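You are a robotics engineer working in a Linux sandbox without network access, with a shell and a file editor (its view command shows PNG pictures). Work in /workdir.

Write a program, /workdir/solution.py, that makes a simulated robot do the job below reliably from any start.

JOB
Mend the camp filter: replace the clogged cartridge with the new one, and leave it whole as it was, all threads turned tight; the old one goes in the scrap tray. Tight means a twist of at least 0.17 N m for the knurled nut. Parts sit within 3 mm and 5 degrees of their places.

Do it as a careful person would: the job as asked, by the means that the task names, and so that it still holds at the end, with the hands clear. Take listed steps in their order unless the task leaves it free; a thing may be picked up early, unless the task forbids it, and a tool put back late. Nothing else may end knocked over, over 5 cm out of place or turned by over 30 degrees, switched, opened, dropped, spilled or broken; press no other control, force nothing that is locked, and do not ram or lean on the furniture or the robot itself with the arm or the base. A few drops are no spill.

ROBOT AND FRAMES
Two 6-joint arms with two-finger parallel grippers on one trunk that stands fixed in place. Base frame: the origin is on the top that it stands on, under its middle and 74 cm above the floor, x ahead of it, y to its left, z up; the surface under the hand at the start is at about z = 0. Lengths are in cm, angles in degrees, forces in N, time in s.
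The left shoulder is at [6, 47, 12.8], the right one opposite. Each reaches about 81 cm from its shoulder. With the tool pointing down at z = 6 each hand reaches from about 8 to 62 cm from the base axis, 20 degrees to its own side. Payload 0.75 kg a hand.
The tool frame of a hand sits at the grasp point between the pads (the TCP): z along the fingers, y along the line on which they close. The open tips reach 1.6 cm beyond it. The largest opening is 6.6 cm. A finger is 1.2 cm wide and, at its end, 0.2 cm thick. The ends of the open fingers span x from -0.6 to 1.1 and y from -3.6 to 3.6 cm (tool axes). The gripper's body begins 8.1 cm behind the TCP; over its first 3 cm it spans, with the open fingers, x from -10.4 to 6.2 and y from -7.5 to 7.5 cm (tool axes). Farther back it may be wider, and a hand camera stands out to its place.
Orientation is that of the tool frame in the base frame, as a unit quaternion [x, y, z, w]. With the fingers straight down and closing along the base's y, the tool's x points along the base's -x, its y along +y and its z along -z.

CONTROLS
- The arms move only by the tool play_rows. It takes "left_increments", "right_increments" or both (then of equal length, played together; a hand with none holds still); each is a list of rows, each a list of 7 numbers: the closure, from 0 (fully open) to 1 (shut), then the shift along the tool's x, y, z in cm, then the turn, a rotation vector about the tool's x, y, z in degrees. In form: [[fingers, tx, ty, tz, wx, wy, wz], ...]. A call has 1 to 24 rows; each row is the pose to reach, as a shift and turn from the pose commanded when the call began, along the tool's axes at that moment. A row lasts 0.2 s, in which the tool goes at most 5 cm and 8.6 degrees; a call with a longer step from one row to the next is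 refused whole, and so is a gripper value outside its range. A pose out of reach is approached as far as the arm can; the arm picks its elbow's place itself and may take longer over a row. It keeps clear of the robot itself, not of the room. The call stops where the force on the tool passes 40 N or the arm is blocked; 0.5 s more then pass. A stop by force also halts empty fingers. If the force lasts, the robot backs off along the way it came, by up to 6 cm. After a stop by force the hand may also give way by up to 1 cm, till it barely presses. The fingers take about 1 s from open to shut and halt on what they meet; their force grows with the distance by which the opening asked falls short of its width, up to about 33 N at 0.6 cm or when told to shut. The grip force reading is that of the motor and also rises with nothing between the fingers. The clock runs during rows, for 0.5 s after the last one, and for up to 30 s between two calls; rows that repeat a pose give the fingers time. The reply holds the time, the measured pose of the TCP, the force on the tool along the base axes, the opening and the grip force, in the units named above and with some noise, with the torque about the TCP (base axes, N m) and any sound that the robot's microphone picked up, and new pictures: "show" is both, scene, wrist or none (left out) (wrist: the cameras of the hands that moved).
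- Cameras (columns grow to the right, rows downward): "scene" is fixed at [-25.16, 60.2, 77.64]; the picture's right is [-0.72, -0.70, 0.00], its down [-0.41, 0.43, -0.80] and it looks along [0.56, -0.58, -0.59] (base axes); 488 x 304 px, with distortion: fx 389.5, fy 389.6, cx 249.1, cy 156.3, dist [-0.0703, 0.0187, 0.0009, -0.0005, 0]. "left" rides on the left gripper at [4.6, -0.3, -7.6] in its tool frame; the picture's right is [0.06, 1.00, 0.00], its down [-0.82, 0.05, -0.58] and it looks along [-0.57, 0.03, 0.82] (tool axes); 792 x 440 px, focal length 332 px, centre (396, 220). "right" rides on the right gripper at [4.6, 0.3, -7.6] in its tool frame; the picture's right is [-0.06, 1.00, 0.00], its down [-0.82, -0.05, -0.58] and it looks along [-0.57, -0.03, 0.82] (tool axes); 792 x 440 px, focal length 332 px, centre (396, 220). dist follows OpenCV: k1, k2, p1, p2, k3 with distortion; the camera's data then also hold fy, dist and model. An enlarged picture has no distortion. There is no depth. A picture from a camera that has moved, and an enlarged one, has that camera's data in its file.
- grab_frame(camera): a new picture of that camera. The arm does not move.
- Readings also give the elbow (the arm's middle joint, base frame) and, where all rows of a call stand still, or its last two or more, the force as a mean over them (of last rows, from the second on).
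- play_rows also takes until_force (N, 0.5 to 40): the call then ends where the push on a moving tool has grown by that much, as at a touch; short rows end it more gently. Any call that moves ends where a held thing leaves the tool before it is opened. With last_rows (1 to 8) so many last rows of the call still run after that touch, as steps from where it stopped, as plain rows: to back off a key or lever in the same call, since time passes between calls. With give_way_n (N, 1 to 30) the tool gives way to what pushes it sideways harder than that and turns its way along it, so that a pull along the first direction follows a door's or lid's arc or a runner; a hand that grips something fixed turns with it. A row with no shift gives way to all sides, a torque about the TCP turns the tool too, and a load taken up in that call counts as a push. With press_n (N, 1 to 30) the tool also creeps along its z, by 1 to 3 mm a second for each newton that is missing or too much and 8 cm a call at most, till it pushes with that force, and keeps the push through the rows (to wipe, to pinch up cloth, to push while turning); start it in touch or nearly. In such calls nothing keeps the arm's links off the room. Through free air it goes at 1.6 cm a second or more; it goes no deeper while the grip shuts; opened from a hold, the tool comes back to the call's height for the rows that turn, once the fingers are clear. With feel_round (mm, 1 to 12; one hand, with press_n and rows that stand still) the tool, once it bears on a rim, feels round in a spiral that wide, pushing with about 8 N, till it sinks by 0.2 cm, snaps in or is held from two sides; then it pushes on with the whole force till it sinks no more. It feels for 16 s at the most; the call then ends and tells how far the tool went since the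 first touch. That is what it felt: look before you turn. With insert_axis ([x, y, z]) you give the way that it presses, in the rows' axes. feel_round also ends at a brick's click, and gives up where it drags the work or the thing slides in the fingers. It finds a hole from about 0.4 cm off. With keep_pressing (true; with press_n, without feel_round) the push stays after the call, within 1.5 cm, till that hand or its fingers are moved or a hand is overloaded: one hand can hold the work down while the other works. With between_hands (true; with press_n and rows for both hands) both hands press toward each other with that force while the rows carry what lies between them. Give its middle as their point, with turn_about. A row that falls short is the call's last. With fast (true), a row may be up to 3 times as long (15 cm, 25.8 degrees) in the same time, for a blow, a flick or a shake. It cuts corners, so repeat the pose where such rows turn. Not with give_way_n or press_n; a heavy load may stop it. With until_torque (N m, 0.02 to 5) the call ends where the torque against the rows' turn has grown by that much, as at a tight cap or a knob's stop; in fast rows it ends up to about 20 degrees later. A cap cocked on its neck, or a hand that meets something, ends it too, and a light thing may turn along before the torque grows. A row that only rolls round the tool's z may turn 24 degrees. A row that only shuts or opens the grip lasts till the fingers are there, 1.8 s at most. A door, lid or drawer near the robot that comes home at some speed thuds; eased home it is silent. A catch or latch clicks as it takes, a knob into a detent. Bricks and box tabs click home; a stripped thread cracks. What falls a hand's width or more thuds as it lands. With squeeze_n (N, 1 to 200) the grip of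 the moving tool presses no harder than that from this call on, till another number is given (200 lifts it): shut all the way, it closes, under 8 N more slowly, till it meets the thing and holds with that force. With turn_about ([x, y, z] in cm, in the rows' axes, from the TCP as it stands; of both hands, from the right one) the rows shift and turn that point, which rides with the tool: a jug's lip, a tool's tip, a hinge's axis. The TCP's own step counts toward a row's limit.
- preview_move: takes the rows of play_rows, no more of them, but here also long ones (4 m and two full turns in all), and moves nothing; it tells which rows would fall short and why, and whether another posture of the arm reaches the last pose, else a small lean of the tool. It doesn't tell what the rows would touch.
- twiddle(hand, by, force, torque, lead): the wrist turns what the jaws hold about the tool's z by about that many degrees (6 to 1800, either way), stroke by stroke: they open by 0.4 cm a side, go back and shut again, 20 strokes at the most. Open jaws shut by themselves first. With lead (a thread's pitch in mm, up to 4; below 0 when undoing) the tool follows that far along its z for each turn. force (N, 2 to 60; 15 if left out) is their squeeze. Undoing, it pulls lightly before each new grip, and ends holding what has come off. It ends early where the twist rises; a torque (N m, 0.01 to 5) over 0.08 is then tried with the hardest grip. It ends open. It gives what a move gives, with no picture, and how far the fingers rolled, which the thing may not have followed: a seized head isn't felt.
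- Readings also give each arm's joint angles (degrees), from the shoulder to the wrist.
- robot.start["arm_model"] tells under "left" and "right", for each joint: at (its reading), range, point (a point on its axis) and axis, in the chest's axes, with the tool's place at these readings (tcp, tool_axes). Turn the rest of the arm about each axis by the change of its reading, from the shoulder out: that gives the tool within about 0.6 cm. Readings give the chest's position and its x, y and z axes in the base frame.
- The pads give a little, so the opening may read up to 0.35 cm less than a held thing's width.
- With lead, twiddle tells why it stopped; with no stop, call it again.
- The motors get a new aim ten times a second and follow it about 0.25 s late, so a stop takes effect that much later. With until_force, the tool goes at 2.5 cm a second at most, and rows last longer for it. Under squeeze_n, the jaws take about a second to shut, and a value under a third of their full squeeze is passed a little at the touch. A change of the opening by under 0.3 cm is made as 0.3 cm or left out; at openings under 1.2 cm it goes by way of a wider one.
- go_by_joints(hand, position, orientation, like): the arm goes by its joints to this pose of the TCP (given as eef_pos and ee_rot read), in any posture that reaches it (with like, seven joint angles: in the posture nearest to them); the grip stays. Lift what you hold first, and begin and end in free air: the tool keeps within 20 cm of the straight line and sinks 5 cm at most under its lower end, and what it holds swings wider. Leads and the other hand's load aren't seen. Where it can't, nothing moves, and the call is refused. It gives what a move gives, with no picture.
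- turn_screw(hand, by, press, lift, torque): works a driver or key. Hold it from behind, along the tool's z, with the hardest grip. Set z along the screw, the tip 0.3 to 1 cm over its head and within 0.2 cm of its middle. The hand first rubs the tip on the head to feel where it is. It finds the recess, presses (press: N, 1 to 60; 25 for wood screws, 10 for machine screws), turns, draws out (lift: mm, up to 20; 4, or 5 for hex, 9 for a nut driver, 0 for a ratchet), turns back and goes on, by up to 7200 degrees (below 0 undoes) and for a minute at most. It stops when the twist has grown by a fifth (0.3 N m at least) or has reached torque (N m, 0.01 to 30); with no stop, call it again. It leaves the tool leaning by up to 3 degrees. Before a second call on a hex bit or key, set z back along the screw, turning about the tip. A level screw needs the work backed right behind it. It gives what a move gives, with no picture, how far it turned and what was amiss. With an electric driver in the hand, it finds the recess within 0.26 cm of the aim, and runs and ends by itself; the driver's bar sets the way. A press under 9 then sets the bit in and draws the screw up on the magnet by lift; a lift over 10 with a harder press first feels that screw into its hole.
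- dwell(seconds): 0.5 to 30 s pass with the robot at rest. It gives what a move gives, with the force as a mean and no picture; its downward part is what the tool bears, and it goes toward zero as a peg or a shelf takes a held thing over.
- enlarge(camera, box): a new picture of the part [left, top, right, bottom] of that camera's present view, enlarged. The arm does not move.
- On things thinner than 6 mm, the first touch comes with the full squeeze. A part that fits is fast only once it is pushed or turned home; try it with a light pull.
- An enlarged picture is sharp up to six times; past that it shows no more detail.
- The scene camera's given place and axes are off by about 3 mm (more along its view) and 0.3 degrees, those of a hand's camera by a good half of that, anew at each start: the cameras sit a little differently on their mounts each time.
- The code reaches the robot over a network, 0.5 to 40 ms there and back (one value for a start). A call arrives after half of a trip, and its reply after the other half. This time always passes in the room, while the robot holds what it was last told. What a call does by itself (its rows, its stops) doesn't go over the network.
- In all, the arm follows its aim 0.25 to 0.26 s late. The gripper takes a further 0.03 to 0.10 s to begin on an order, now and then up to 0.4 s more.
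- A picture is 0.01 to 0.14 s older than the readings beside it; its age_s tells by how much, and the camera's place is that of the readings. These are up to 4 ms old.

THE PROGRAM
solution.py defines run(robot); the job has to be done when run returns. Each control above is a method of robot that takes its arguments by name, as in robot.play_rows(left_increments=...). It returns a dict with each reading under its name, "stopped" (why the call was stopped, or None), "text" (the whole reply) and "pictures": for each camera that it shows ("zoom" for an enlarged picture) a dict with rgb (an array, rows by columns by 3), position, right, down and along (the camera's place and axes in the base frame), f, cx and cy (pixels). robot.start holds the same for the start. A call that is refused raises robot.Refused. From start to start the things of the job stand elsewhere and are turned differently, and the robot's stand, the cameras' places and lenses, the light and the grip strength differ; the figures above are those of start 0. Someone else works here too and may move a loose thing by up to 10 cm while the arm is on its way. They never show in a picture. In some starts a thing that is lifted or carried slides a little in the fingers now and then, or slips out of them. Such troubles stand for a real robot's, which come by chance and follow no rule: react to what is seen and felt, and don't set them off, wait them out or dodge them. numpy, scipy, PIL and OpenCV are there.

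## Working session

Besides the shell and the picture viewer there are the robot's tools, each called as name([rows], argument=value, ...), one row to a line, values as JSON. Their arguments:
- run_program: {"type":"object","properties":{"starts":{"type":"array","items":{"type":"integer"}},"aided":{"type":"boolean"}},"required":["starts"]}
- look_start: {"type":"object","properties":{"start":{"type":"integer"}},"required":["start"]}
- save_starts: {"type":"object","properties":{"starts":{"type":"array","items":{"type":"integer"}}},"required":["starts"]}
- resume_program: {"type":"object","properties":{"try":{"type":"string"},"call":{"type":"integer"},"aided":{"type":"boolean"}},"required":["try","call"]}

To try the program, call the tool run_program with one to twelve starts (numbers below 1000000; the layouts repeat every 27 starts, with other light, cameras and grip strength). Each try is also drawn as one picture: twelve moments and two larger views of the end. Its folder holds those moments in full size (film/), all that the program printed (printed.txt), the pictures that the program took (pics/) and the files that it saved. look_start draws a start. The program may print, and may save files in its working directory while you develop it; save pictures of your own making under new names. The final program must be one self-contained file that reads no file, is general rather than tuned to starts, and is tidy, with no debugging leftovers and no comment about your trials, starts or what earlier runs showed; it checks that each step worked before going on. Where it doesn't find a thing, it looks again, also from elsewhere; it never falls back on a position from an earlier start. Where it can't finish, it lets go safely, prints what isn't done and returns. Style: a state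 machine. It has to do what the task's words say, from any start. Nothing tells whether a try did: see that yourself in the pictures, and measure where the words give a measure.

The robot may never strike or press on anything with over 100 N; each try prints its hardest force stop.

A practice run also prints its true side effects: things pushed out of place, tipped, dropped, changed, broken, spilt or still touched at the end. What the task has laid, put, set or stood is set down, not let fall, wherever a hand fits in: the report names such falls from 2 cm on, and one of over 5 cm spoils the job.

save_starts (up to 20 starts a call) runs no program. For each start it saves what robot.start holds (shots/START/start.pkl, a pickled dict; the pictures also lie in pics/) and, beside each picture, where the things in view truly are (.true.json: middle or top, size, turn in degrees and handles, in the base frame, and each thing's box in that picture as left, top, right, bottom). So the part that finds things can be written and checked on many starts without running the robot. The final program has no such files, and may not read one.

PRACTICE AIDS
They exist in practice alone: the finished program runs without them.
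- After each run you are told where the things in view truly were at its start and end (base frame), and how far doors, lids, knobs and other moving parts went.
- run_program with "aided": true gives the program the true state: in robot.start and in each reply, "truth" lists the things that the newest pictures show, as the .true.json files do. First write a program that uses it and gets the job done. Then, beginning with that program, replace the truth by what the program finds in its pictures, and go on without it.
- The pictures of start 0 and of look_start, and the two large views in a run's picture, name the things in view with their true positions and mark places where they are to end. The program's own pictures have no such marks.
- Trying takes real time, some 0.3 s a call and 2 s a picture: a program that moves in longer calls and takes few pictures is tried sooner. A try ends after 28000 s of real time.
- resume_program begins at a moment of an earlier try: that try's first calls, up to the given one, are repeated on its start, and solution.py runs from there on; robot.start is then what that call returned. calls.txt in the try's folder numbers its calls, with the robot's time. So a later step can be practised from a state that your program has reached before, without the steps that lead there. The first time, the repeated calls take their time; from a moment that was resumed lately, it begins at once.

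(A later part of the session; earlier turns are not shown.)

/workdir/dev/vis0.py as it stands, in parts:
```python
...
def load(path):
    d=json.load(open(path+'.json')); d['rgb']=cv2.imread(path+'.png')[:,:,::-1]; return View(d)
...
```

run_program(starts=[7,34,8], aided=true)

```text
start 7: the program ran to its end; ended at 190 s after 218 calls; force stops 0; side effects: none; picture: runs/005_start7/film.png
truly, at the start (base frame, cm): new cartridge middle [44.2, -12.5, 4.3], turned 148.0 degrees; carbon block middle [32.0, 0.0, 13.2], turned -90.0 degrees; strainer disc middle [32.0, 0.0, 14.5], turned -90.0 degrees; filter dome middle [32.0, 0.0, 10.0], turned -90.0 degrees; yoke bar middle [32.0, 0.0, 17.5], turned -90.0 degrees; knurled nut middle [32.0, 5.2, 18.8], turned -90.0 degrees; knurled nut middle [32.0, -5.2, 18.8], turned -90.0 degrees; clogged cartridge middle [32.0, 0.0, 8.1], turned -90.0 degrees; scrap top [33.0, 27.0, 0.4], turned -90.0 degrees; filter base middle [32.0, 0.0, 9.4], turned -90.0 degrees; scrap tray middle [33.0, 27.0, 1.3], turned -90.0 degrees; filter leaflet middle [57.0, 30.4, 13.3], turned -86.0 degrees
truly, at the end (base frame, cm): new cartridge middle [44.2, -12.5, 4.3], turned 148.0 degrees; seal ring middle [32.0, 0.0, 11.2], turned -90.0 degrees; carbon block middle [32.0, 0.0, 13.2], turned -90.0 degrees; strainer disc middle [32.0, 0.0, 14.5], turned -90.0 degrees; filter dome middle [32.0, 0.0, 10.0], turned -90.0 degrees; yoke bar middle [32.0, 0.0, 17.5], turned -90.0 degrees; knurled nut middle [32.0, 5.2, 18.8], turned -90.0 degrees; knurled nut middle [32.0, -5.2, 18.8], turned -90.0 degrees; clogged cartridge middle [32.0, 0.0, 8.1], turned -90.0 degrees; scrap top [33.0, 27.0, 0.4], turned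 -90.0 degrees; filter base middle [32.0, 0.0, 9.4], turned -90.0 degrees; scrap tray middle [33.0, 27.0, 1.3], turned -90.0 degrees; filter leaflet middle [57.0, 30.4, 13.3], turned -86.0 degrees
-8.1]
1 -1 [ 0.06  0.23 -0.79] [ 0.96  0.5  -0.03] [57.7, 22.2, 0.0, 58.4, -0.1, 100.5, -3.4] [-4.6, 7.6, -9.8]
1 -1 [ 0.07  0.21 -0.68] [ 0.86  0.56 -0.03] [57.7, 22.2, 0.0, 58.3, -0.1, 100.5, -3.4] [-5.0, 8.7, -8.0]
1 -1 [ 0.1   0.16 -0.31] [0.53 0.22 0.03] [57.7, 22.2, 0.0, 57.6, -0.1, 100.9, -3.4] [-6.8, 10.5, -9.4]
1 -1 [ 0.11  0.14 -0.21] [ 0.47  0.12 -0.03] [57.8, 22.2, 0.0, 57.3, -0.1, 101.0, -3.4] [-7.0, 12.5, -9.9]
1 -1 [0.15 0.05 0.17] [ 0.1  -0.06  0.12] [57.8, 22.2, 0.0, 56.6, -0.1, 101.3, -3.3] [-9.3, 16.0, -9.4]
1 -1 [0.18 0.   0.25] [-0.06 -0.1   0.03] [57.8, 22.3, 0.0, 56.3, -0.1, 101.4, -3.3] [-9.1, 17.1, -10.9]
1 -1 [ 0.13 -0.14  0.3 ] [ 0.1  -0.06  0.03] [57.9, 22.6, 0.0, 55.7, -0.1, 101.6, -3.2] [-9.8, 16.5, -10.8]
1 -1 [ 0.09 -0.18  0.31] [-0.06 -0.1   0.03] [58.0, 22.6, 0.0, 55.7, -0.1, 101.7, -3.1] [-5.6, 10.8, -6.0]
2 1 [ 0.08 -0.16  0.25] [ 0.1  -0.06  0.03] [58.0, 22.6, 0.0, 55.8, -0.1, 101.7, -3.1] [2.3, -5.7, 4.4]
2 1 [ 0.09 -0.16  0.22] [ 0.1  -0.06  0.03] [58.0, 22.6, 0.0, 55.9, -0.1, 101.7, -3.1] [5.9, -9.2, 7.1]
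2 1 [ 0.09 -0.15  0.21] [ 0.1  -0.06  0.03] [58.0, 22.6, 0.0, 55.9, -0.1, 101.7, -3.1] [-3.1, 6.8, -4.6]
2 1 [ 0.09 -0.15  0.21] [ 0.26 -0.02  0.03] [58.0, 22.6, 0.0, 55.9, -0.1, 101.7, -3.1] [0.3, -1.9, 0.2]
2 1 [ 0.04 -0.07  0.21] [0.47 0.12 0.03] [58.0, 22.6, 0.0, 55.9, -0.1, 101.9, -3.1] [-3.2, 5.0, -4.3]
2 1 [ 0.02 -0.01  0.23] [0.47 0.12 0.03] [58.0, 22.6, 0.0, 55.8, -0.1, 102.2, -3.1] [-7.5, 11.9, -11.0]
2 -1 [ 0.02 -0.02  0.26] [0.47 0.12 0.03] [58.0, 22.6, 0.0, 55.7, -0.1, 102.2, -3.1] [-7.7, 12.7, -9.5]
2 -1 [ 0.02 -0.02  0.27] [0.47 0.12 0.03] [58.0, 22.6, 0.0, 55.7, -0.1, 102.2, -3.1] [3.7, -5.3, 4.4]
2 -1 [ 0.05 -0.06  0.14] [0.47 0.12 0.03] [58.0, 22.6, 0.0, 56.0, -0.1, 101.9, -3.1] [6.7, -10.1, 8.3]
2 -1 [ 0.06 -0.06  0.13] [0.47 0.12 0.03] [58.0, 22.6, 0.0, 56.0, -0.1, 101.8, -3.1] [5.3, -8.8, 6.4]
2 -1 [ 0.07 -0.09  0.01] [0.47 0.12 0.03] [58.0, 22.6, 0.0, 56.2, -0.1, 101.6, -3.1] [5.9, -9.6, 7.8]
2 -1 [ 0.08 -0.11 -0.01] [0.31 0.08 0.12] [58.0, 22.6, 0.0, 56.3, -0.1, 101.4, -3.1] [5.2, -9.9, 8.5]
2 -1 [ 0.07 -0.13 -0.13] [0.31 0.08 0.12] [58.0, 22.6, 0.0, 56.6, -0.1, 101.2, -3.1] [6.9, -9.0, 7.6]
2 -1 [ 0.08 -0.15 -0.16] [0.31 0.08 0.12] [58.0, 22.6, 0.0, 56.6, -0.1, 101.1, -3.1] [5.6, -9.5, 7.6]
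2 -1 [ 0.12 -0.19 -0.43] [0.31 0.08 0.12] [58.0, 22.6, 0.0, 57.2, -0.1, 100.6, -3.1] [6.5, -9.4, 7.8]
2 -1 [ 0.11 -0.18 -0.58] [0.47 0.12 0.03] [58.0, 22.6, 0.0, 57.4, -0.1, 100.4, -3.1] [5.9, -10.1, 8.6]

start 34: the program ran to its end; ended at 192 s after 218 calls; force stops 0; side effects: none; picture: runs/005_start34/film.png
truly, at the start (base frame, cm): new cartridge middle [44.2, -12.5, 4.3], turned 148.0 degrees; carbon block middle [32.0, 0.0, 13.2], turned -90.0 degrees; strainer disc middle [32.0, 0.0, 14.5], turned -90.0 degrees; filter dome middle [32.0, 0.0, 10.0], turned -90.0 degrees; yoke bar middle [32.0, 0.0, 17.5], turned -90.0 degrees; knurled nut middle [32.0, 5.2, 18.8], turned -90.0 degrees; knurled nut middle [32.0, -5.2, 18.8], turned -90.0 degrees; clogged cartridge middle [32.0, 0.0, 8.1], turned -90.0 degrees; scrap top [33.0, 27.0, 0.4], turned -90.0 degrees; filter base middle [32.0, 0.0, 9.4], turned -90.0 degrees; scrap tray middle [33.0, 27.0, 1.3], turned -90.0 degrees; filter leaflet middle [57.0, 30.4, 13.3], turned -86.0 degrees
truly, at the end (base frame, cm): new cartridge middle [44.2, -12.5, 4.3], turned 148.0 degrees; seal ring middle [32.0, 0.0, 11.2], turned -90.0 degrees; carbon block middle [32.0, 0.0, 13.2], turned -90.0 degrees; strainer disc middle [32.0, 0.0, 14.5], turned -90.0 degrees; filter dome middle [32.0, 0.0, 10.0], turned -90.0 degrees; yoke bar middle [32.0, 0.0, 17.5], turned -90.0 degrees; knurled nut middle [32.0, 5.2, 18.8], turned -90.0 degrees; knurled nut middle [32.0, -5.2, 18.8], turned -90.0 degrees; clogged cartridge middle [32.0, 0.0, 8.1], turned -90.0 degrees; scrap top [33.0, 27.0, 0.4], turned -90.0 degrees; filter base middle [32.0, 0.0, 9.4], turned -90.0 degrees; scrap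 tray middle [33.0, 27.0, 1.3], turned -90.0 degrees; filter leaflet middle [57.0, 30.4, 13.3], turned -86.0 degrees
3] [57.7, 22.4, 0.0, 58.4, -0.1, 100.6, -3.6] [-2.2, 4.0, -6.7]
1 -1 [ 0.13  0.23 -0.71] [ 0.86  0.56 -0.13] [57.7, 22.3, 0.0, 58.1, -0.1, 100.6, -3.6] [-4.9, 8.3, -8.3]
1 -1 [ 0.17  0.12 -0.55] [ 0.65  0.42 -0.13] [57.7, 22.3, 0.0, 57.8, -0.1, 100.7, -3.6] [-6.7, 10.8, -10.1]
1 -1 [ 0.14  0.08 -0.28] [ 0.43  0.28 -0.03] [57.8, 22.3, 0.0, 57.3, -0.1, 100.9, -3.4] [-6.7, 11.8, -9.6]
1 -1 [ 0.13  0.02 -0.17] [ 0.37  0.18 -0.03] [57.8, 22.3, 0.0, 57.1, -0.1, 101.0, -3.4] [-7.2, 13.6, -9.5]
1 -1 [ 0.09 -0.04 -0.01] [ 0.16  0.04 -0.03] [57.9, 22.3, 0.0, 56.7, -0.1, 101.2, -3.3] [-7.8, 14.2, -11.0]
1 -1 [ 0.02 -0.11  0.2 ] [ 0.1  -0.06 -0.03] [58.0, 22.4, 0.0, 56.3, -0.1, 101.3, -3.2] [-10.0, 16.7, -9.7]
1 -1 [ 0.03 -0.19  0.24] [-0.06 -0.1  -0.03] [58.0, 22.5, 0.0, 56.0, -0.1, 101.4, -3.2] [-9.0, 16.0, -11.3]
2 1 [ 0.   -0.17  0.11] [ 0.26 -0.02 -0.03] [58.0, 22.5, 0.0, 56.3, -0.1, 101.4, -3.2] [6.1, -9.3, 6.7]
2 1 [ 0.   -0.16  0.1 ] [ 0.26 -0.02 -0.03] [58.0, 22.5, 0.0, 56.3, -0.1, 101.4, -3.2] [0.8, -3.5, 1.5]
2 1 [-0.04 -0.07  0.13] [ 0.37  0.18 -0.03] [58.0, 22.5, 0.0, 56.3, -0.1, 101.7, -3.2] [-6.9, 11.1, -8.5]
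2 1 [-0.06 -0.03  0.15] [ 0.43  0.28 -0.03] [58.0, 22.5, 0.0, 56.2, -0.1, 101.8, -3.2] [-6.1, 8.8, -8.6]
2 1 [-0.07 -0.03  0.37] [ 0.37  0.18 -0.03] [58.0, 22.5, 0.0, 55.8, -0.1, 102.1, -3.2] [-8.4, 12.4, -9.8]
2 1 [-0.05 -0.03  0.59] [ 0.31  0.08 -0.03] [58.0, 22.5, 0.0, 55.3, -0.1, 102.5, -3.2] [-8.5, 13.0, -9.8]
2 -1 [-0.04 -0.03  0.61] [ 0.26 -0.02 -0.03] [58.0, 22.5, 0.0, 55.3, -0.1, 102.5, -3.2] [-4.2, 8.1, -5.5]
2 -1 [-0.02 -0.07  0.6 ] [ 0.1  -0.06 -0.03] [58.0, 22.5, 0.0, 55.3, -0.1, 102.3, -3.2] [3.9, -6.5, 6.6]
2 -1 [-0.01 -0.07  0.59] [ 0.1  -0.06 -0.03] [58.0, 22.5, 0.0, 55.3, -0.1, 102.3, -3.2] [-1.3, 1.6, 1.7]
2 -1 [ 0.   -0.09  0.31] [ 0.26 -0.02 -0.03] [58.0, 22.5, 0.0, 55.9, -0.1, 101.9, -3.2] [5.6, -9.2, 7.7]
2 -1 [ 0.   -0.11  0.19] [ 0.26 -0.02 -0.03] [58.0, 22.5, 0.0, 56.1, -0.1, 101.7, -3.2] [5.4, -8.8, 8.6]
2 -1 [ 0.01 -0.13  0.05] [ 0.26 -0.02 -0.03] [58.0, 22.5, 0.0, 56.3, -0.1, 101.5, -3.2] [6.3, -9.7, 8.3]
2 -1 [ 0.01 -0.14 -0.09] [ 0.31  0.08 -0.03] [58.0, 22.5, 0.0, 56.6, -0.1, 101.2, -3.2] [5.0, -10.1, 7.6]
2 -1 [ 0.05 -0.15 -0.24] [ 0.31  0.08 -0.03] [58.0, 22.5, 0.0, 56.9, -0.1, 100.9, -3.2] [6.6, -9.4, 7.4]
2 -1 [ 0.06 -0.17 -0.29] [ 0.31  0.08 -0.03] [58.0, 22.5, 0.0, 57.0, -0.1, 100.8, -3.2] [5.8, -9.2, 8.5]
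2 -1 [ 0.02 -0.13 -0.55] [ 0.43  0.28 -0.03] [58.0, 22.5, 0.0, 57.5, -0.1, 100.5, -3.2] [6.8, -10.9, 8.3]

start 8: the program ran to its end; ended at 188 s after 218 calls; force stops 0; side effects: none; picture: runs/005_start8/film.png
truly, at the start (base frame, cm): new cartridge middle [31.0, -28.6, 4.3], turned -55.0 degrees; carbon block middle [32.0, -10.0, 13.2], turned -90.0 degrees; strainer disc middle [32.0, -10.0, 14.5], turned -90.0 degrees; filter dome middle [32.0, -10.0, 10.0], turned -90.0 degrees; yoke bar middle [32.0, -10.0, 17.5], turned -90.0 degrees; knurled nut middle [32.0, -4.8, 18.8], turned -90.0 degrees; knurled nut middle [32.0, -15.2, 18.8], turned -90.0 degrees; clogged cartridge middle [32.0, -10.0, 8.1], turned -90.0 degrees; scrap top [33.0, 17.0, 0.4], turned -90.0 degrees; filter base middle [32.0, -10.0, 9.4], turned -90.0 degrees; filter leaflet middle [53.9, 24.2, 13.3], turned -96.0 degrees; scrap tray middle [33.0, 17.0, 1.3], turned -90.0 degrees
truly, at the end (base frame, cm): new cartridge middle [31.0, -28.6, 4.3], turned -55.0 degrees; seal ring middle [32.0, -10.0, 11.2], turned -90.0 degrees; carbon block middle [32.0, -10.0, 13.2], turned -90.0 degrees; strainer disc middle [32.0, -10.0, 14.5], turned -90.0 degrees; filter dome middle [32.0, -10.0, 10.0], turned -90.0 degrees; yoke bar middle [32.0, -10.0, 17.5], turned -90.0 degrees; knurled nut middle [32.0, -4.8, 18.8], turned -90.0 degrees; knurled nut middle [32.0, -15.2, 18.8], turned -90.0 degrees; clogged cartridge middle [32.0, -10.0, 8.1], turned -90.0 degrees; scrap top [33.0, 17.0, 0.4], turned -90.0 degrees; scrap tray middle [33.0, 17.0, 1.3], turned -90.0 degrees; filter base middle [32.0, -10.0, 9.4], turned -90.0 degrees; filter leaflet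 middle [53.9, 24.2, 13.3], turned -96.0 degrees
3 -2.33  3.98] [63.5, 22.7, 0.0, 50.3, -1.0, 103.6, 1.8] [-3.1, 3.4, -8.4]
1 -1 [-3.5   7.17  3.41] [-3.26 -2.53  3.98] [63.5, 22.7, 0.0, 49.6, -0.9, 103.9, 1.8] [-5.6, 8.9, -10.2]
1 -1 [-3.49  7.11  3.77] [-3.58 -2.6   3.98] [63.5, 22.7, 0.0, 48.9, -0.9, 104.1, 1.8] [-5.7, 13.1, -11.9]
1 -1 [-3.47  7.08  4.09] [-3.96 -2.77  3.98] [63.5, 22.6, 0.0, 48.3, -0.9, 104.3, 1.7] [-8.3, 16.1, -12.0]
1 -1 [-3.46  7.07  4.27] [-4.18 -2.9   3.98] [63.5, 22.7, 0.0, 47.8, -0.9, 104.6, 1.7] [-8.4, 17.4, -13.5]
1 -1 [-3.41  6.97  4.27] [-4.18 -2.9   3.98] [63.5, 23.1, 0.0, 47.3, -0.9, 104.7, 1.7] [-7.0, 18.3, -12.5]
1 -1 [-3.4   6.94  4.28] [-4.18 -2.9   3.98] [63.5, 23.1, 0.0, 47.2, -0.9, 104.8, 1.7] [-7.7, 17.5, -12.5]
1 -1 [-3.34  6.83  4.24] [-4.12 -2.8   3.98] [63.5, 23.6, 0.0, 46.5, -0.9, 105.1, 1.8] [-7.8, 17.6, -13.5]
2 1 [-3.4   6.89  3.6 ] [-3.3  -2.38  3.98] [63.5, 23.6, 0.0, 47.7, -0.9, 104.7, 1.8] [4.9, -9.9, 6.1]
2 1 [-3.42  6.93  3.63] [-3.14 -2.34  3.98] [63.5, 23.6, 0.0, 47.7, -0.9, 104.9, 1.8] [-4.3, 8.3, -10.2]
2 1 [-3.4   6.95  3.87] [-3.42 -2.57  3.98] [63.5, 23.6, 0.0, 47.3, -0.9, 105.1, 1.8] [-6.0, 10.7, -10.0]
2 1 [-3.45  6.99  4.06] [-3.52 -2.51  3.98] [63.5, 23.6, 0.0, 46.8, -0.9, 105.4, 1.8] [-6.3, 11.7, -11.7]
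2 1 [-3.45  7.05  4.2 ] [-3.52 -2.51  3.98] [63.5, 23.6, 0.0, 46.6, -0.9, 105.7, 1.8] [-7.0, 11.4, -10.9]
2 1 [-3.45  7.05  4.22] [-3.52 -2.51  3.98] [63.5, 23.6, 0.0, 46.5, -0.9, 105.7, 1.8] [-3.7, 7.7, -7.6]
2 -1 [-3.44  7.05  4.23] [-3.52 -2.51  4.08] [63.5, 23.6, 0.0, 46.5, -0.9, 105.7, 1.8] [-1.0, 1.4, -2.7]
2 -1 [-3.44  7.05  4.23] [-3.52 -2.51  4.08] [63.5, 23.6, 0.0, 46.5, -0.9, 105.7, 1.8] [0.0, 0.4, -1.7]
2 -1 [-3.44  7.05  4.23] [-3.52 -2.51  4.08] [63.5, 23.6, 0.0, 46.5, -0.9, 105.7, 1.8] [4.5, -9.6, 8.1]
2 -1 [-3.44  6.98  4.04] [-3.52 -2.51  3.98] [63.5, 23.6, 0.0, 46.9, -0.9, 105.4, 1.8] [5.5, -11.6, 8.6]
2 -1 [-3.42  6.95  3.99] [-3.52 -2.51  3.98] [63.5, 23.6, 0.0, 47.0, -0.9, 105.2, 1.8] [5.6, -11.9, 9.1]
2 -1 [-3.42  6.94  3.71] [-3.3  -2.38  3.98] [63.5, 23.6, 0.0, 47.5, -0.9, 105.0, 1.8] [7.2, -12.6, 9.2]
2 -1 [-3.42  6.95  3.69] [-3.3  -2.38  3.98] [63.5, 23.6, 0.0, 47.6, -0.9, 104.9, 1.8] [3.7, -6.8, 5.2]
2 -1 [-3.37  6.88  3.43] [-3.3  -2.38  3.98] [63.5, 23.6, 0.0, 48.1, -0.9, 104.4, 1.8] [7.0, -12.6, 9.7]
2 -1 [-3.37  6.84  3.23] [-3.14 -2.34  3.98] [63.5, 23.6, 0.0, 48.5, -0.9, 104.1, 1.8] [5.9, -14.5, 9.6]
2 -1 [-3.35  6.83  3.15] [-3.14 -2.34  3.98] [63.5, 23.5, 0.0, 48.7, -0.9, 104.0, 1.8] [8.2, -14.5, 8.7]
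```

```bash
cd /workdir; ls runs; head -75 runs/*_start7/printed.txt | cut -c1-200
```

```text
003_start8
004_start8
005_start34
005_start7
005_start8
4 from [2, 0, 0] right t 7.6 pos [30.83 -7.77 22.45] err [ 0.28  0.06 -1.55] [-2.17  0.98  0.29] q [57.8, 23.9, 0.0, 57.2, -0.3, 101.3, -3.6] F [13.1, 19.3, 8.0] T [-0.33, 0.2, 0.04] w 6.6 0.1
7 from [-2, 0, 0] right t 9.5 pos [30.39 -7.8  23.71] err [-0.16  0.03 -0.29] [-0.51 -0.04  0.29] q [58.3, 22.1, 0.0, 57.7, -0.3, 100.7, -3.1] F [-10.9, -16.7, -10.0] T [0.33, -0.19, -0.03] w 6.6 0.1
10 from [0, 2, 0] right t 11.4 pos [30.49 -7.21 22.2 ] err [-0.06  0.62 -1.8 ] [-2.17  0.98  0.29] q [58.5, 24.6, 0.0, 56.6, -0.3, 101.2, -2.9] F [12.1, 19.5, 7.4] T [-0.34, 0.23, -0.03] w 6.6 0.1
13 from [0, -2, 0] right t 13.4 pos [30.69 -7.9  23.7 ] err [ 0.14 -0.07 -0.3 ] [-0.51 -0.04  0.29] q [57.9, 22.3, 0.0, 57.4, -0.3, 100.8, -3.5] F [-10.6, -16.3, -9.4] T [0.35, -0.17, 0.01] w 6.6 0.0
16 from [0, 0, 2] right t 15.3 pos [30.79 -7.65 23.39] err [ 0.24  0.18 -0.61] [-1.04  0.18  0.29] q [57.9, 23.4, 0.0, 56.3, -0.3, 101.4, -3.5] F [5.6, 10.2, 7.3] T [-0.34, 0.23, -0.01] w 6.6 0.0
19 yaw 20 right t 18.4 pos [30.73 -7.66 23.17] err [ 0.18  0.17 -0.83] [-1.2   0.23  0.45] q [58.1, 23.3, 0.0, 56.8, -0.5, 101.1, -3.6] F [2.4, 2.9, -0.1] T [0.22, -0.04, 0.05] w 6.6 0.1
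22 yaw -20 right t 21.5 pos [30.69 -7.62 23.12] err [ 0.14  0.21 -0.88] [-1.35  0.27 -0.12] q [58.1, 23.3, 0.0, 56.9, -0.5, 101.1, -2.9] F [-2.4, -1.6, -2.5] T [0.04, -0.12, -0.02] w 6.6 0.0
25 pitch 10 right t 23.9 pos [30.55 -7.91 23.73] err [ 0.   -0.08 -0.27] [-0.65 -0.25 -0.12] q [58.1, 22.0, 0.0, 57.8, -0.5, 100.6, -2.9] F [-10.5, -17.0, -10.9] T [0.26, -0.29, -0.06] w 6.6 0.2
28 pitch -10 right t 26.2 pos [30.81 -7.55 22.21] err [ 0.26  0.28 -1.79] [-2.51  0.65  0.03] q [58.2, 24.5, 0.0, 56.9, -0.8, 101.2, -3.0] F [12.5, 19.9, 8.5] T [-0.33, 0.16, -0.05] w 6.6 0.0
30 at yaw -60 right t 29.2 pos [30.7  -7.54 22.41] err [ 0.15  0.29 -1.59] [-2.18  0.78  0.33] q [58.2, 24.2, 0.0, 56.9, -0.5, 101.2, 56.8] F [-1.9, -3.4, -7.4] T [0.36, -0.1, 0.02] w 6.6 0.0
32 at yaw -30 right t 31.2 pos [30.7  -7.54 22.46] err [ 0.15  0.29 -1.54] [-2.21  0.69 -0.2 ] q [58.2, 24.1, 0.0, 56.9, -0.5, 101.2, 27.2] F [5.9, 10.4, 2.2] T [-0.21, 0.09, -0.03] w 6.6 0.1
34 at yaw 30 right t 34.5 pos [30.72 -7.54 22.33] err [ 0.17  0.29 -1.67] [-2.03  0.71 -0.08] q [58.2, 24.0, 0.0, 57.3, -0.5, 100.8, -32.9] F [5.4, 10.9, 1.8] T [-0.14, 0.04, -0.03] w 6.6 0.1
36 at yaw 60 right t 36.4 pos [30.72 -7.55 22.37] err [ 0.17  0.28 -1.63] [-1.96  0.72 -0.13] q [58.1, 24.0, 0.0, 57.3, -0.5, 100.8, -62.9] F [8.9, 14.9, 5.1] T [-0.16, 0.06, -0.04] w 6.6 0.0
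38 rand right t 39.6 pos [ 28.89 -14.4   30.59] err [ 0.15  0.86 -1.  ] [-1.49  0.38  0.78] q [55.2, 7.3, 0.0, 65.9, -0.5, 102.9, -1.2] F [8.5, 13.8, 7.2] T [0.35, -0.14, 0.05] w 6.6 0.1
40 rand right t 41.4 pos [ 22.15 -16.2   23.42] err [ 0.19  0.24 -0.8 ] [-1.54  0.35 -0.46] q [62.1, -6.7, 0.0, 96.8, 0.4, 83.1, -6.2] F [7.8, 11.6, 5.4] T [-0.39, 0.13, -0.04] w 6.6 0.1
42 rand right t 43.2 pos [ 28.5  -11.45  27.47] err [-0.35 -0.01 -0.16] [-0.73 -0.33  0.62] q [58.3, 10.0, 0.0, 68.4, -1.3, 97.1, 7.3] F [-9.5, -12.7, -11.1] T [0.39, -0.16, 0.07] w 6.6 0.1
44 rand right t 44.8 pos [25.94 -5.99 24.76] err [ 0.32  0.11 -1.48] [-2.18  0.67 -0.19] q [64.9, 7.4, 0.0, 78.7, -1.9, 76.7, 4.5] F [8.4, 15.2, 7.0] T [-0.33, 0.26, -0.02] w 6.6 0.0
46 rand right t 46.8 pos [ 23.61 -18.17  25.69] err [ 0.16  0.21 -0.53] [-1.25  0.15  0.28] q [60.7, -15.5, 0.0, 102.9, -3.7, 74.8, 9.8] F [4.7, 12.6, 5.8] T [0.16, -0.17, 0.02] w 6.6 0.2
48 rand right t 48.3 pos [ 22.06 -11.85  29.71] err [ 0.03 -0.36 -0.5 ] [-0.56 -0.35 -0.33] q [66.0, -5.3, 0.0, 84.7, -1.1, 83.0, 1.7] F [-3.8, -11.3, -10.8] T [0.37, -0.09, 0.01] w 6.6 0.1
50 rand right t 50.1 pos [28.8  -6.65 23.77] err [-0.22 -0.52 -0.73] [-1.22 -0.19  0.23] q [60.2, 10.1, 0.0, 76.5, 0.8, 78.2, -5.6] F [-7.9, -12.7, -5.8] T [-0.39, 0.13, -0.02] w 6.6 0.0
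52 rand right t 51.7 pos [ 22.81 -10.39  26.88] err [ 0.23  0.44 -1.2 ] [-1.79  0.21 -0.02] q [66.2, 0.7, 0.0, 82.3, -1.7, 84.9, 4.6] F [7.3, 13.6, 5.3] T [0.41, -0.11, 0.06] w 6.6 0.0
54 rand right t 53.5 pos [30.4  -5.67 29.86] err [-0.11  0.18 -0.44] [-0.8  -0.43  0.6 ] q [60.6, 17.1, 0.0, 54.5, -2.8, 93.9, 7.5] F [-10.2, -16.2, -12.7] T [0.41, -0.17, 0.09] w 6.6 0.0
56 rand right t 55.3 pos [24.46 -5.17 30.67] err [ 0.19 -0.08 -0.22] [-0.67 -0.21 -0.47] q [66.1, 20.1, 0.0, 47.1, 0.2, 106.6, -5.7] F [-8.2, -18.3, -14.1] T [0.33, -0.23, -0.04] w 6.6 0.1
58  right t 57.1 pos [30.46 -7.56 24.07] err [-0.09  0.27  0.07] [-0.24 -0.27  0.54] q [58.4, 22.6, 0.0, 56.3, -0.5, 101.3, -3.3] F [0.8, 2.9, 6.8] T [-0.3, 0.28, 0.05] w 6.6 0.0
0 1 [-0.04  0.22 -0.03] [-0.4  -0.23  0.45] [58.3, 22.6, 0.0, 56.4, -0.5, 101.3, -3.3] [1.7, 3.4, 7.5]
0 1 [ 0.15  0.1  -0.04] [-0.39 -0.23  0.13] [58.0, 22.6, 0.0, 56.4, -0.5, 101.2, -3.4] [-3.4, -3.4, 2.0]
0 1 [ 0.16  0.09 -0.06] [-0.45 -0.13  0.13] [58.0, 22.6, 0.0, 56.4, -0.5, 101.2, -3.4] [-3.0, -2.9, 2.2]
0 1 [ 0.18  0.12 -0.08] [-0.45 -0.13  0.13] [58.0, 22.7, 0.0, 56.4, -0.5, 101.2, -3.4] [-6.9, -10.9, -5.9]
0 1 [ 0.29  0.05 -0.12] [-0.45 -0.13  0.13] [57.9, 22.7, 0.0, 56.4, -0.5, 101.2, -3.5] [-6.1, -7.2, -2.0]
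0 1 [ 0.37 -0.01 -0.13] [-0.45 -0.13  0.13] [57.7, 22.7, 0.0, 56.4, -0.5, 101.2, -3.6] [-5.8, -7.4, -2.0]
0 -1 [ 0.38 -0.01 -0.15] [-0.45 -0.13  0.13] [57.7, 22.7, 0.0, 56.4, -0.5, 101.2, -3.6] [-7.9, -9.7, -4.7]
0 -1 [ 0.38 -0.01 -0.16] [-0.55 -0.19  0.13] [57.7, 22.8, 0.0, 56.4, -0.5, 101.2, -3.6] [-1.0, -0.3, 2.2]
0 -1 [ 0.38 -0.03 -0.27] [-0.61 -0.09  0.13] [57.7, 22.8, 0.0, 56.6, -0.5, 101.2, -3.6] [4.4, 4.8, 6.8]
0 -1 [ 0.3  -0.   -0.28] [-0.77 -0.05  0.13] [57.8, 22.8, 0.0, 56.6, -0.5, 101.2, -3.6] [2.5, 3.6, 4.4]
0 -1 [ 0.17  0.01 -0.46] [-0.98  0.09  0.29] [58.0, 22.8, 0.0, 56.9, -0.5, 101.2, -3.4] [5.9, 8.6, 6.3]
0 -1 [ 0.08  0.08 -0.49] [-0.92 -0.01  0.29] [58.1, 22.8, 0.0, 57.0, -0.5, 101.1, -3.3] [5.3, 8.4, 7.9]
0 -1 [ 0.07  0.08 -0.51] [-0.98  0.09  0.29] [58.1, 22.8, 0.0, 57.1, -0.5, 101.0, -3.3] [3.0, 4.4, 4.9]
0 -1 [-0.08  0.11 -0.64] [-1.04  0.18  0.29] [58.3, 22.8, 0.0, 57.3, -0.5, 101.0, -3.2] [6.4, 9.5, 7.9]
0 -1 [-0.2   0.15 -0.66] [-1.14  0.13  0.29] [58.4, 22.8, 0.0, 57.3, -0.5, 101.0, -3.0] [5.4, 8.0, 6.8]
0 -1 [-0.23  0.15 -0.67] [-1.14  0.13  0.29] [58.5, 22.8, 0.0, 57.4, -0.5, 101.0, -2.9] [6.0, 10.3, 6.7]
1 1 [-0.22  0.16 -0.7 ] [-1.14  0.13  0.29] [58.5, 22.8, 0.0, 57.4, -0.5, 100.9, -2.9] [-1.9, -3.6, -1.9]
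1 1 [-0.21  0.18 -0.65] [-1.04  0.18  0.29] [58.5, 22.8, 0.0, 57.3, -0.5, 100.9, -2.9] [-8.2, -14.1, -8.4]
1 1 [-0.2   0.18 -0.64] [-1.04  0.18  0.29] [58.5, 22.8, 0.0, 57.3, -0.5, 100.9, -2.9] [-8.3, -13.9, -8.4]
1 1 [-0.15  0.3  -0.37] [-0.65 -0.25  0.29] [58.5, 22.8, 0.0, 56.8, -0.5, 101.0, -2.9] [-9.8, -16.3, -9.3]
1 1 [-0.07  0.43 -0.35] [-0.55 -0.19  0.29] [58.5, 23.0, 0.0, 56.3, -0.5, 101.1, -2.9] [-10.8, -17.4, -10.3]
1 1 [-0.02  0.53 -0.33] [-0.65 -0.25  0.29] [58.5, 23.4, 0.0, 55.7, -0.5, 101.4, -2.9] [-11.4, -17.8, -10.5]
1 -1 [-0.01  0.53 -0.33] [-0.65 -0.25  0.29] [58.5, 23.4, 0.0, 55.7, -0.5, 101.4, -2.9] [-5.2, -7.5, -3.2]
1 -1 [-0.01  0.53 -0.34] [-0.65 -0.25  0.29] [58.5, 23.4, 0.0, 55.7, -0.5, 101.4, -2.9] [3.4, 3.4, 4.7]
1 -1 [-0.01  0.53 -0.36] [-0.65 -0.25  0.29] [58.5, 23.4, 0.0, 55.7, -0.5, 101.4, -2.9] [-0.1, -0.7, 0.4]
1 -1 [-0.01  0.52 -0.37] [-0.65 -0.25  0.13] [58.5, 23.4, 0.0, 55.7, -0.5, 101.4, -2.9] [2.1, 5.1, 4.3]
1 -1 [-0.08  0.4  -0.67] [-1.2   0.23  0.13] [58.5, 23.4, 0.0, 56.3, -0.5, 101.4, -2.9] [5.0, 10.8, 7.4]
1 -1 [-0.07  0.35 -0.85] [-1.41  0.36  0.13] [58.4, 23.4, 0.0, 56.7, -0.5, 101.3, -2.9] [6.9, 12.6, 8.1]
1 -1 [-0.05  0.27 -1.11] [-1.57  0.4   0.13] [58.4, 23.4, 0.0, 57.2, -0.5, 101.0, -3.0] [7.8, 14.4, 7.5]
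1 -1 [-0.03  0.25 -1.12] [-1.57  0.4   0.13] [58.3, 23.4, 0.0, 57.2, -0.5, 101.0, -3.1] [7.1, 13.3, 7.3]
1 -1 [ 0.01  0.15 -1.31] [-1.78  0.54  0.13] [58.2, 23.4, 0.0, 57.7, -0.5, 100.9, -3.1] [8.8, 17.0, 8.5]
1 -1 [ 0.02  0.09 -1.38] [-1.94  0.58  0.13] [58.1, 23.4, 0.0, 57.8, -0.5, 100.9, -3.2] [9.5, 17.1, 8.5]
2 1 [ 0.13  0.11 -1.21] [-1.73  0.45  0.13] [58.1, 23.3, 0.0, 57.5, -0.5, 100.9, -3.3] [-4.7, -6.8, -7.6]
2 1 [ 0.12  0.11 -0.91] [-1.57  0.4   0.13] [58.1, 23.3, 0.0, 57.0, -0.5, 101.3, -3.3] [-5.0, -8.2, -9.2]
2 1 [ 0.12  0.11 -0.86] [-1.57  0.4   0.13] [58.1, 23.3, 0.0, 56.9, -0.5, 101.4, -3.3] [0.2, 1.1, -1.8]
2 1 [ 0.09  0.1  -0.7 ] [-1.57  0.4   0.13] [58.1, 23.3, 0.0, 56.6, -0.5, 101.6, -3.3] [-5.5, -9.6, -8.4]
2 1 [ 0.09  0.1  -0.67] [-1.57  0.4   0.13] [58.1, 23.3, 0.0, 56.5, -0.5, 101.7, -3.3] [-3.0, -5.4, -5.8]
2 1 [ 0.09  0.11 -0.21] [-1.2   0.23  0.13] [58.1, 23.3, 0.0, 55.6, -0.5, 102.3, -3.3] [-7.3, -11.9, -9.4]
2 -1 [ 0.09  0.11 -0.18] [-1.2   0.23  0.13] [58.1, 23.3, 0.0, 55.6, -0.5, 102.3, -3.3] [-7.1, -11.9, -9.2]
2 -1 [ 0.09  0.12 -0.17] [-1.2   0.23  0.13] [58.1, 23.3, 0.0, 55.5, -0.5, 102.3, -3.3] [-2.4, -5.9, -4.3]
2 -1 [ 0.1   0.16 -0.32] [-1.2   0.23  0.13] [58.1, 23.3, 0.0, 55.8, -0.5, 102.0, -3.3] [7.3, 10.4, 7.6]
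2 -1 [ 0.1   0.16 -0.35] [-1.2   0.23  0.13] [58.1, 23.3, 0.0, 55.9, -0.5, 102.0, -3.3] [5.7, 9.6, 7.8]
2 -1 [ 0.11  0.19 -0.52] [-1.3   0.17  0.13] [58.1, 23.3, 0.0, 56.2, -0.5, 101.6, -3.3] [6.7, 10.2, 6.6]
2 -1 [ 0.09  0.16 -0.88] [-1.41  0.36  0.29] [58.1, 23.3, 0.0, 56.9, -0.5, 101.1, -3.3] [7.7, 11.8, 8.0]
2 -1 [ 0.08  0.16 -0.93] [-1.41  0.36  0.29] [58.1, 23.3, 0.0, 57.0, -0.5, 101.1, -3.3] [7.9, 12.3, 7.4]
2 -1 [ 0.12  0.2  -0.96] [-1.35  0.27  0.29] [58.1, 23.3, 0.0, 57.1, -0.5, 101.0, -3.3] [7.4, 11.8, 7.1]
2 -1 [ 0.13  0.22 -1.05] [-1.45  0.21  0.29] [58.1, 23.3, 0.0, 57.2, -0.5, 100.8, -3.3] [6.9, 11.6, 8.1]
2 -1 [ 0.12  0.19 -1.35] [-1.57  0.41  0.29] [58.1, 23.3, 0.0, 57.9, -0.5, 100.4, -3.3] [7.3, 12.3, 8.0]
113 from [2, 0, 0] left t 102.9 pos [31.03  7.67 22.94] err [ 0.48 -0.16 -1.06] [ 1.08  0.7  -0.03] q [57.5, 23.7, 0.0, 56.6, 0.0, 101.1, -3.6] F [12.5, -17.9, 8.2] T [0.22, 0.13, -0.01] w 6.6 0.1
116 from [-2, 0, 0] left t 104.8 pos [30.33  7.84 24.22] err [-0.22  0.01  0.22] [-0.22 -0.14 -0.13] q [58.2, 21.6, 0.0, 57.5, 0.0, 100.7, -3.0] F [-11.3, 16.0, -10.7] T [-0.31, -0.17, 0.05] w 6.6 0.0
119 from [0, 2, 0] left t 106.7 pos [30.54  8.11 24.34] err [-0.01  0.28  0.34] [-0.22 -0.14 -0.03] q [57.7, 21.2, 0.0, 57.8, 0.0, 100.7, -3.4] F [-9.4, 15.8, -10.1] T [-0.32, -0.18, -0.05] w 6.6 0.0
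```

```bash
cd /workdir; ls runs/005_start7 | head; cat > dev/kin0.py <<'EOF'
import numpy as np
from scipy.spatial.transform import Rotation as Rot
def rot(ax,a):
    c,s=np.cos(np.radians(a)),np.sin(np.radians(a))
    return np.array({'z':[[c,-s,0],[s,c,0],[0,0,1]],'y':[[c,0,s],[0,1,0],[-s,0,c]]}[ax])
SH={'left':np.array([6,47,12.8]),'right':np.array([6,-47,12.8])}
def q6(q,h):
    q=np.array(q)[[0,1,3,4,5,6]]; return q*([1,1,1,1,1,1] if h=='right' else [-1,1,1,-1,1,-1])
def fk(q,h,full=False):
    R=rot('z',q[0]); A=[np.array([0,0,1.]),R[:,1]]; p=SH[h].copy(); O=[p,p]
    R=R@rot('y',q[1]); p=p+R@[5.955,0,30]; A.append(R[:,1]);O.append(p)
    R=R@rot('y',q[2]); p=p+R@[0,0,30]; A.append(R[:,2]);O.append(p)
    R=R@rot('z',q[3]); A.append(R[:,1]);O.append(p)
    R=R@rot('y',q[4]); A.append(R[:,2]);O.append(p)
    R=R@rot('z',q[5]); p=p+R@[0,0,19.97]
    if full: 
        A=np.array(A);O=np.array(O); return p,R,np.vstack([np.cross(A,p-O).T*np.pi/180,A.T]),A,O
    return p,R
def ik(p,R,h,q):
    q=np.array(q,float)
    for i in range(20):
        p0,R0,J,_,_=fk(q,h,True); e=np.r_[p-p0,Rot.from_matrix(R@R0.T).as_rotvec(degrees=True)]
        q+=np.clip(np.linalg.solve(J,e),-10,10)
        if np.abs(e).max()<1e-4: break
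    return q
EOF
cat > dev/an1.py <<'EOF'
import sys,pickle; sys.path.insert(0,'dev')
from kin0 import *
np.set_printoptions(precision=2,suppress=True,linewidth=200)
L=pickle.load(open(sys.argv[1]+'/log.pkl','rb'))
for h in ('right','left'):
    E=[]
    for n,kw,r,cmd in L:
        if h+'_joint angles' not in r: continue
        p,R=fk(q6(r[h+'_joint angles'],h),h)
        E.append(np.r_[p-r[h+'_eef_pos'],Rot.from_matrix(R@Rot.from_quat(r[h+'_ee_rot']).as_matrix().T).as_rotvec(degrees=True)])
    E=np.array(E);print(h,E.mean(0),E.std(0))
h='right'; last=None
for n,kw,r,cmd in L[:int(sys.argv[2])]:
    if n!='play_rows' or h+'_increments' not in kw: continue
    q=q6(r[h+'_joint angles'],h); qc=ik(*cmd[h],h,q); p,R,J,_,_=fk(q,h,True)
    tau=J.T@np.r_[np.array(r[h+'_force'])*180/np.pi/100,r[h+'_wrist_torque']]
    if last is not None: print(len(kw[h+'_increments']),'dqc',qc-last[0],'dq',q-last[1],'lag',q-qc,'tau',tau)
    last=qc,q
print([k for k in L[-1][2]], L[-1][2]['text'][-300:])
EOF
python3 dev/an1.py runs/005_start7 86 | sed 's/  */ /g' | awk 'NR<=2 || (NR>4 && NR<20) || NR>44'
```

```text
calls.txt
film
film.png
log.pkl
pics
printed.txt
solution.py
right [-0.01 0. -0. -0.03 0.03 0.06] [0.02 0.02 0.02 0.05 0.06 0.06]
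left [-0.02 0. -0. 0.01 0.06 -0.07] [0.02 0.01 0.02 0.06 0.06 0.05]
1 dqc [ 2.15 -2.56 3.96 0. -1.4 2.15] dq [ 2. -2. 3.4 0. -1.4 2. ] lag [-0.28 2.47 -0.64 -0.3 0.58 -0.63] tau [-0.24 -1.3 -5.65 -0.12 -4.03 -0.01]
3 dqc [-2.15 2.56 -3.96 -0. 1.4 -2.15] dq [-1.5 0.2 -2.9 0. 0.8 -1.5] lag [ 0.37 0.11 0.41 -0.3 -0.02 0.02] tau [0.18 2.06 5.48 0.11 3.58 0.03]
1 dqc [ 1.27 4.64 -7.46 -0. 2.81 1.27] dq [ 0.9 4.8 -7.8 0. 3.1 1. ] lag [ 0. 0.27 0.07 -0.3 0.26 -0.25] tau [-0.52 2.43 5.44 -0.17 3.78 -0.05]
3 dqc [-1.27 -4.64 7.46 -0. -2.81 -1.27] dq [-0.7 -2.3 6.7 0. -2.6 -0.8] lag [ 0.57 2.61 -0.69 -0.3 0.48 0.22] tau [-0.07 -0.88 -5.25 -0.02 -4.11 0.03]
1 dqc [-1.37 -4.1 6.3 0. -2.2 -1.37] dq [-1.4 -4.4 6.4 0. -2.2 -1.3] lag [ 0.54 2.32 -0.59 -0.3 0.47 0.29] tau [ 0.34 -0.99 -5.32 0.17 -3.78 0.04]
3 dqc [ 1.37 4.1 -6.3 0. 2.2 1.37] dq [ 0.8 2.1 -5.6 0. 1.8 0.7] lag [-0.03 0.31 0.11 -0.3 0.08 -0.38] tau [ 0.14 1.84 5.21 0.11 3.48 -0.01]
1 dqc [ 0. 1.24 -5.88 0. 4.64 0. ] dq [ 0. 1. -5. 0. 4. 0.] lag [-0.03 0.07 0.99 -0.3 -0.57 -0.38] tau [0.12 2.12 5.41 0.09 3.73 0. ]
3 dqc [ 0. -1.24 5.88 0. -4.64 0. ] dq [ 0. 0.1 3.9 0. -3.4 0. ] lag [-0.03 1.41 -0.99 -0.3 0.68 -0.38] tau [ 0.32 -1.76 -3.41 0.14 -1.88 0.01]
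4 dqc [ 0. -0. 0. -0. -0. -20.] dq [ 0.2 -0.1 0.5 -0.4 -0.3 -19.2] lag [ 0.17 1.31 -0.49 -0.7 0.38 0.42] tau [ 0.18 -1.72 -3.86 0.13 -2.37 -0.01]
6 dqc [-0. 0. -0. 0. 0. 20.] dq [ 0. 0. 0. 0.2 0. 19.1] lag [ 0.17 1.31 -0.49 -0.5 0.38 -0.48] tau [-0.18 0.23 -0.73 -0.01 -0.95 -0.05]
4 dqc [ 0. -0. 0. 0. -0. 20.] dq [ 0. 0. 0.1 0. 0. 20. ] lag [ 0.17 1.31 -0.39 -0.5 0.38 -0.48] tau [ 0.2 -1.89 -3.72 -0.01 -2.16 -0. ]
6 dqc [ 0. -0. 0. -0. -0. -20.] dq [ 0. 0. 0. 0. 0. -19.3] lag [ 0.17 1.31 -0.39 -0.5 0.38 0.22] tau [0.53 0.79 1.02 0.15 0.42 0.02]
2 dqc [ -0.25 -8.2 12.89 0.59 -14.68 -0.24] dq [ 0. -7. 12.6 0.3 -14.3 -0.1] lag [ 0.43 2.51 -0.68 -0.79 0.75 0.36] tau [ 0.1 -1.33 -5.4 -0.05 -3.6 -0.01]
4 dqc [ 0.25 8.2 -12.89 -0.59 14.68 0.24] dq [ 0. 5.7 -11.7 -0.3 13.8 0.1] lag [ 0.17 0.01 0.51 -0.5 -0.12 0.22] tau [-0.13 2.47 5.76 -0.12 3.6 0.06]
2 dqc [ 0.22 10.01 -15.9 -0.56 15.88 0.01] dq [ 0.1 9.6 -15.2 -0.5 15.3 0. ] lag [ 0.05 -0.4 1.22 -0.44 -0.7 0.21] tau [-0.83 2.35 5.12 -0.19 3.75 -0.01]
1 dqc [ 0.1 -0.14 0.22 -0. -0.08 0.1 ] dq [0.1 0. 0. 0. 0. 0. ] lag [ 0.08 0.54 -0.26 -0.5 0.32 -0.27] tau [-0.03 -1.35 -1.71 0.04 -0.65 -0.05]
1 dqc [ 0.1 -0.14 0.22 0. -0.08 0.1 ] dq [0.2 0. 0.3 0. 0. 0.2] lag [ 0.18 0.68 -0.17 -0.5 0.4 -0.17] tau [-0.18 -1.39 -2.96 -0.03 -1.65 -0.01]
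1 dqc [ 0.1 -0.14 0.21 -0. -0.08 0.1 ] dq [ 0.1 0. 0.1 0. -0.1 0.1] lag [ 0.17 0.81 -0.29 -0.5 0.38 -0.18] tau [ 0.04 -2.22 -3.38 0.03 -1.58 -0.05]
1 dqc [ 0.11 -0.14 0.21 -0. -0.08 0.11] dq [ 0. 0. 0.1 0. -0.1 0. ] lag [ 0.07 0.95 -0.4 -0.5 0.35 -0.28] tau [-0.03 -1.46 -1.97 0.04 -0.81 -0.06]
1 dqc [ 0.11 -0.13 0.21 0. -0.08 0.11] dq [0.2 0. 0.2 0. 0. 0.1] lag [ 0.16 1.08 -0.41 -0.5 0.43 -0.29] tau [-0.19 -2.05 -3.6 -0.02 -1.85 -0. ]
1 dqc [ 0.11 -0.13 0.21 -0. -0.08 0.11] dq [0.1 0. 0. 0. 0. 0.2] lag [ 0.16 1.21 -0.62 -0.5 0.5 -0.2 ] tau [-0.11 -1.93 -3.21 -0.06 -1.7 -0.06]
1 dqc [ 0.11 -0.13 0.21 -0. -0.07 0.11] dq [0.1 0. 0.1 0. 0. 0.1] lag [ 0.15 1.35 -0.73 -0.5 0.58 -0.2 ] tau [ 0.18 -1.58 -3.45 0.11 -2.08 -0.04]
1 dqc [-0.42 0.54 -0.84 -0. 0.3 -0.42] dq [ 0. 0. 0. 0. -0.1 0. ] lag [ 0.57 0.81 0.11 -0.5 0.18 0.22] tau [-0.01 -0.58 -0.98 0.08 -0.36 0.01]
1 dqc [ 0.07 0.22 -0.34 0. 0.12 0.07] dq [0. 0. 0. 0. 0. 0.] lag [ 0.51 0.59 0.45 -0.5 0.05 0.16] tau [-0.17 0.46 1.16 -0.01 0.81 0.04]
1 dqc [ 0.07 0.22 -0.34 0. 0.13 0.07] dq [ 0. 0. -0.1 0. 0. 0. ] lag [ 0.44 0.38 0.7 -0.5 -0.07 0.09] tau [-0.16 1.95 4.64 -0. 3. -0.04]
1 dqc [ 0.07 0.22 -0.35 -0. 0.13 0.07] dq [0. 0. 0. 0. 0. 0.] lag [ 0.38 0.16 1.04 -0.5 -0.2 0.02] tau [-0.08 1.97 4.63 0.03 2.99 -0.03]
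1 dqc [ 0.06 0.22 -0.35 0. 0.13 0.06] dq [ 0. 0. -0.5 0. 0.1 0. ] lag [ 0.31 -0.07 0.89 -0.5 -0.23 -0.04] tau [-0.11 1.89 5.12 0.02 3.4 0. ]
1 dqc [ 0.06 0.22 -0.35 0. 0.13 0.06] dq [ 0. 0.2 -0.5 0. 0.1 0. ] lag [ 0.25 -0.09 0.75 -0.5 -0.26 -0.1 ] tau [ 0.05 2.19 5.6 0.12 3.7 -0.03]
1 dqc [ 0.06 0.22 -0.36 -0. 0.13 0.06] dq [ 0. 0.4 -0.6 0. 0.3 0. ] lag [ 0.18 0.09 0.5 -0.5 -0.09 -0.17] tau [0.15 2.22 5.71 0.14 3.82 0.01]
1 dqc [-0.06 -0.22 0.36 0. -0.13 -0.06] dq [0. 0. 0. 0. 0. 0.] lag [ 0.25 0.31 0.15 -0.5 0.04 -0.1 ] tau [0.22 0.32 2.06 0.17 1.63 0. ]
1 dqc [-0.06 -0.22 0.35 0. -0.13 -0.06] dq [0. 0. 0. 0. 0. 0.] lag [ 0.31 0.53 -0.21 -0.5 0.17 -0.04] tau [-0.51 -1.63 -1.99 -0.2 -0.87 -0.01]
1 dqc [-0.06 -0.22 0.35 -0. -0.13 -0.06] dq [0. 0. 0. 0. 0. 0.] lag [ 0.38 0.76 -0.56 -0.5 0.3 0.02] tau [-0.12 -0.49 -0.26 0.02 -0.11 -0.01]
1 dqc [-0.07 -0.22 0.35 -0. -0.13 -0.07] dq [0. 0. 0. 0. 0. 0.] lag [ 0.44 0.98 -0.9 -0.5 0.43 0.09] tau [ 0.41 -1.65 -2.28 0.19 -1.32 0.01]
['stopped', 'text', 'clock', 'left_eef_pos', 'left_ee_rot', 'left_force', 'left_wrist_torque', 'left_width', 'left_finger_force', 'left_joint angles', 'left_elbow', 'right_eef_pos', 'right_ee_rot', 'right_force', 'right_wrist_torque', 'right_width', 'right_finger_force', 'right_joint angles', 'right_elbow', "left joints allow a turn about the tool's z of", 'chest position', 'chest axes', 'truth', 'pictures'] width: 6.6
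right_finger_force: 0.1
right_joint angles: [20.7, -25.6, 0.0, 94.6, -0.3, 111.2, 20.5]
right_elbow: [-1.08, -49.69, 42.41]
left joints allow a turn about the tool's z of: [170.0, -170.0]
chest position: [-0.02, -0.01, 12.79]
chest axes: [[1.0, 0.0, 0.0], [0.0, 1.0, 0.0], [0.0, 0.0, 1.0]]
```

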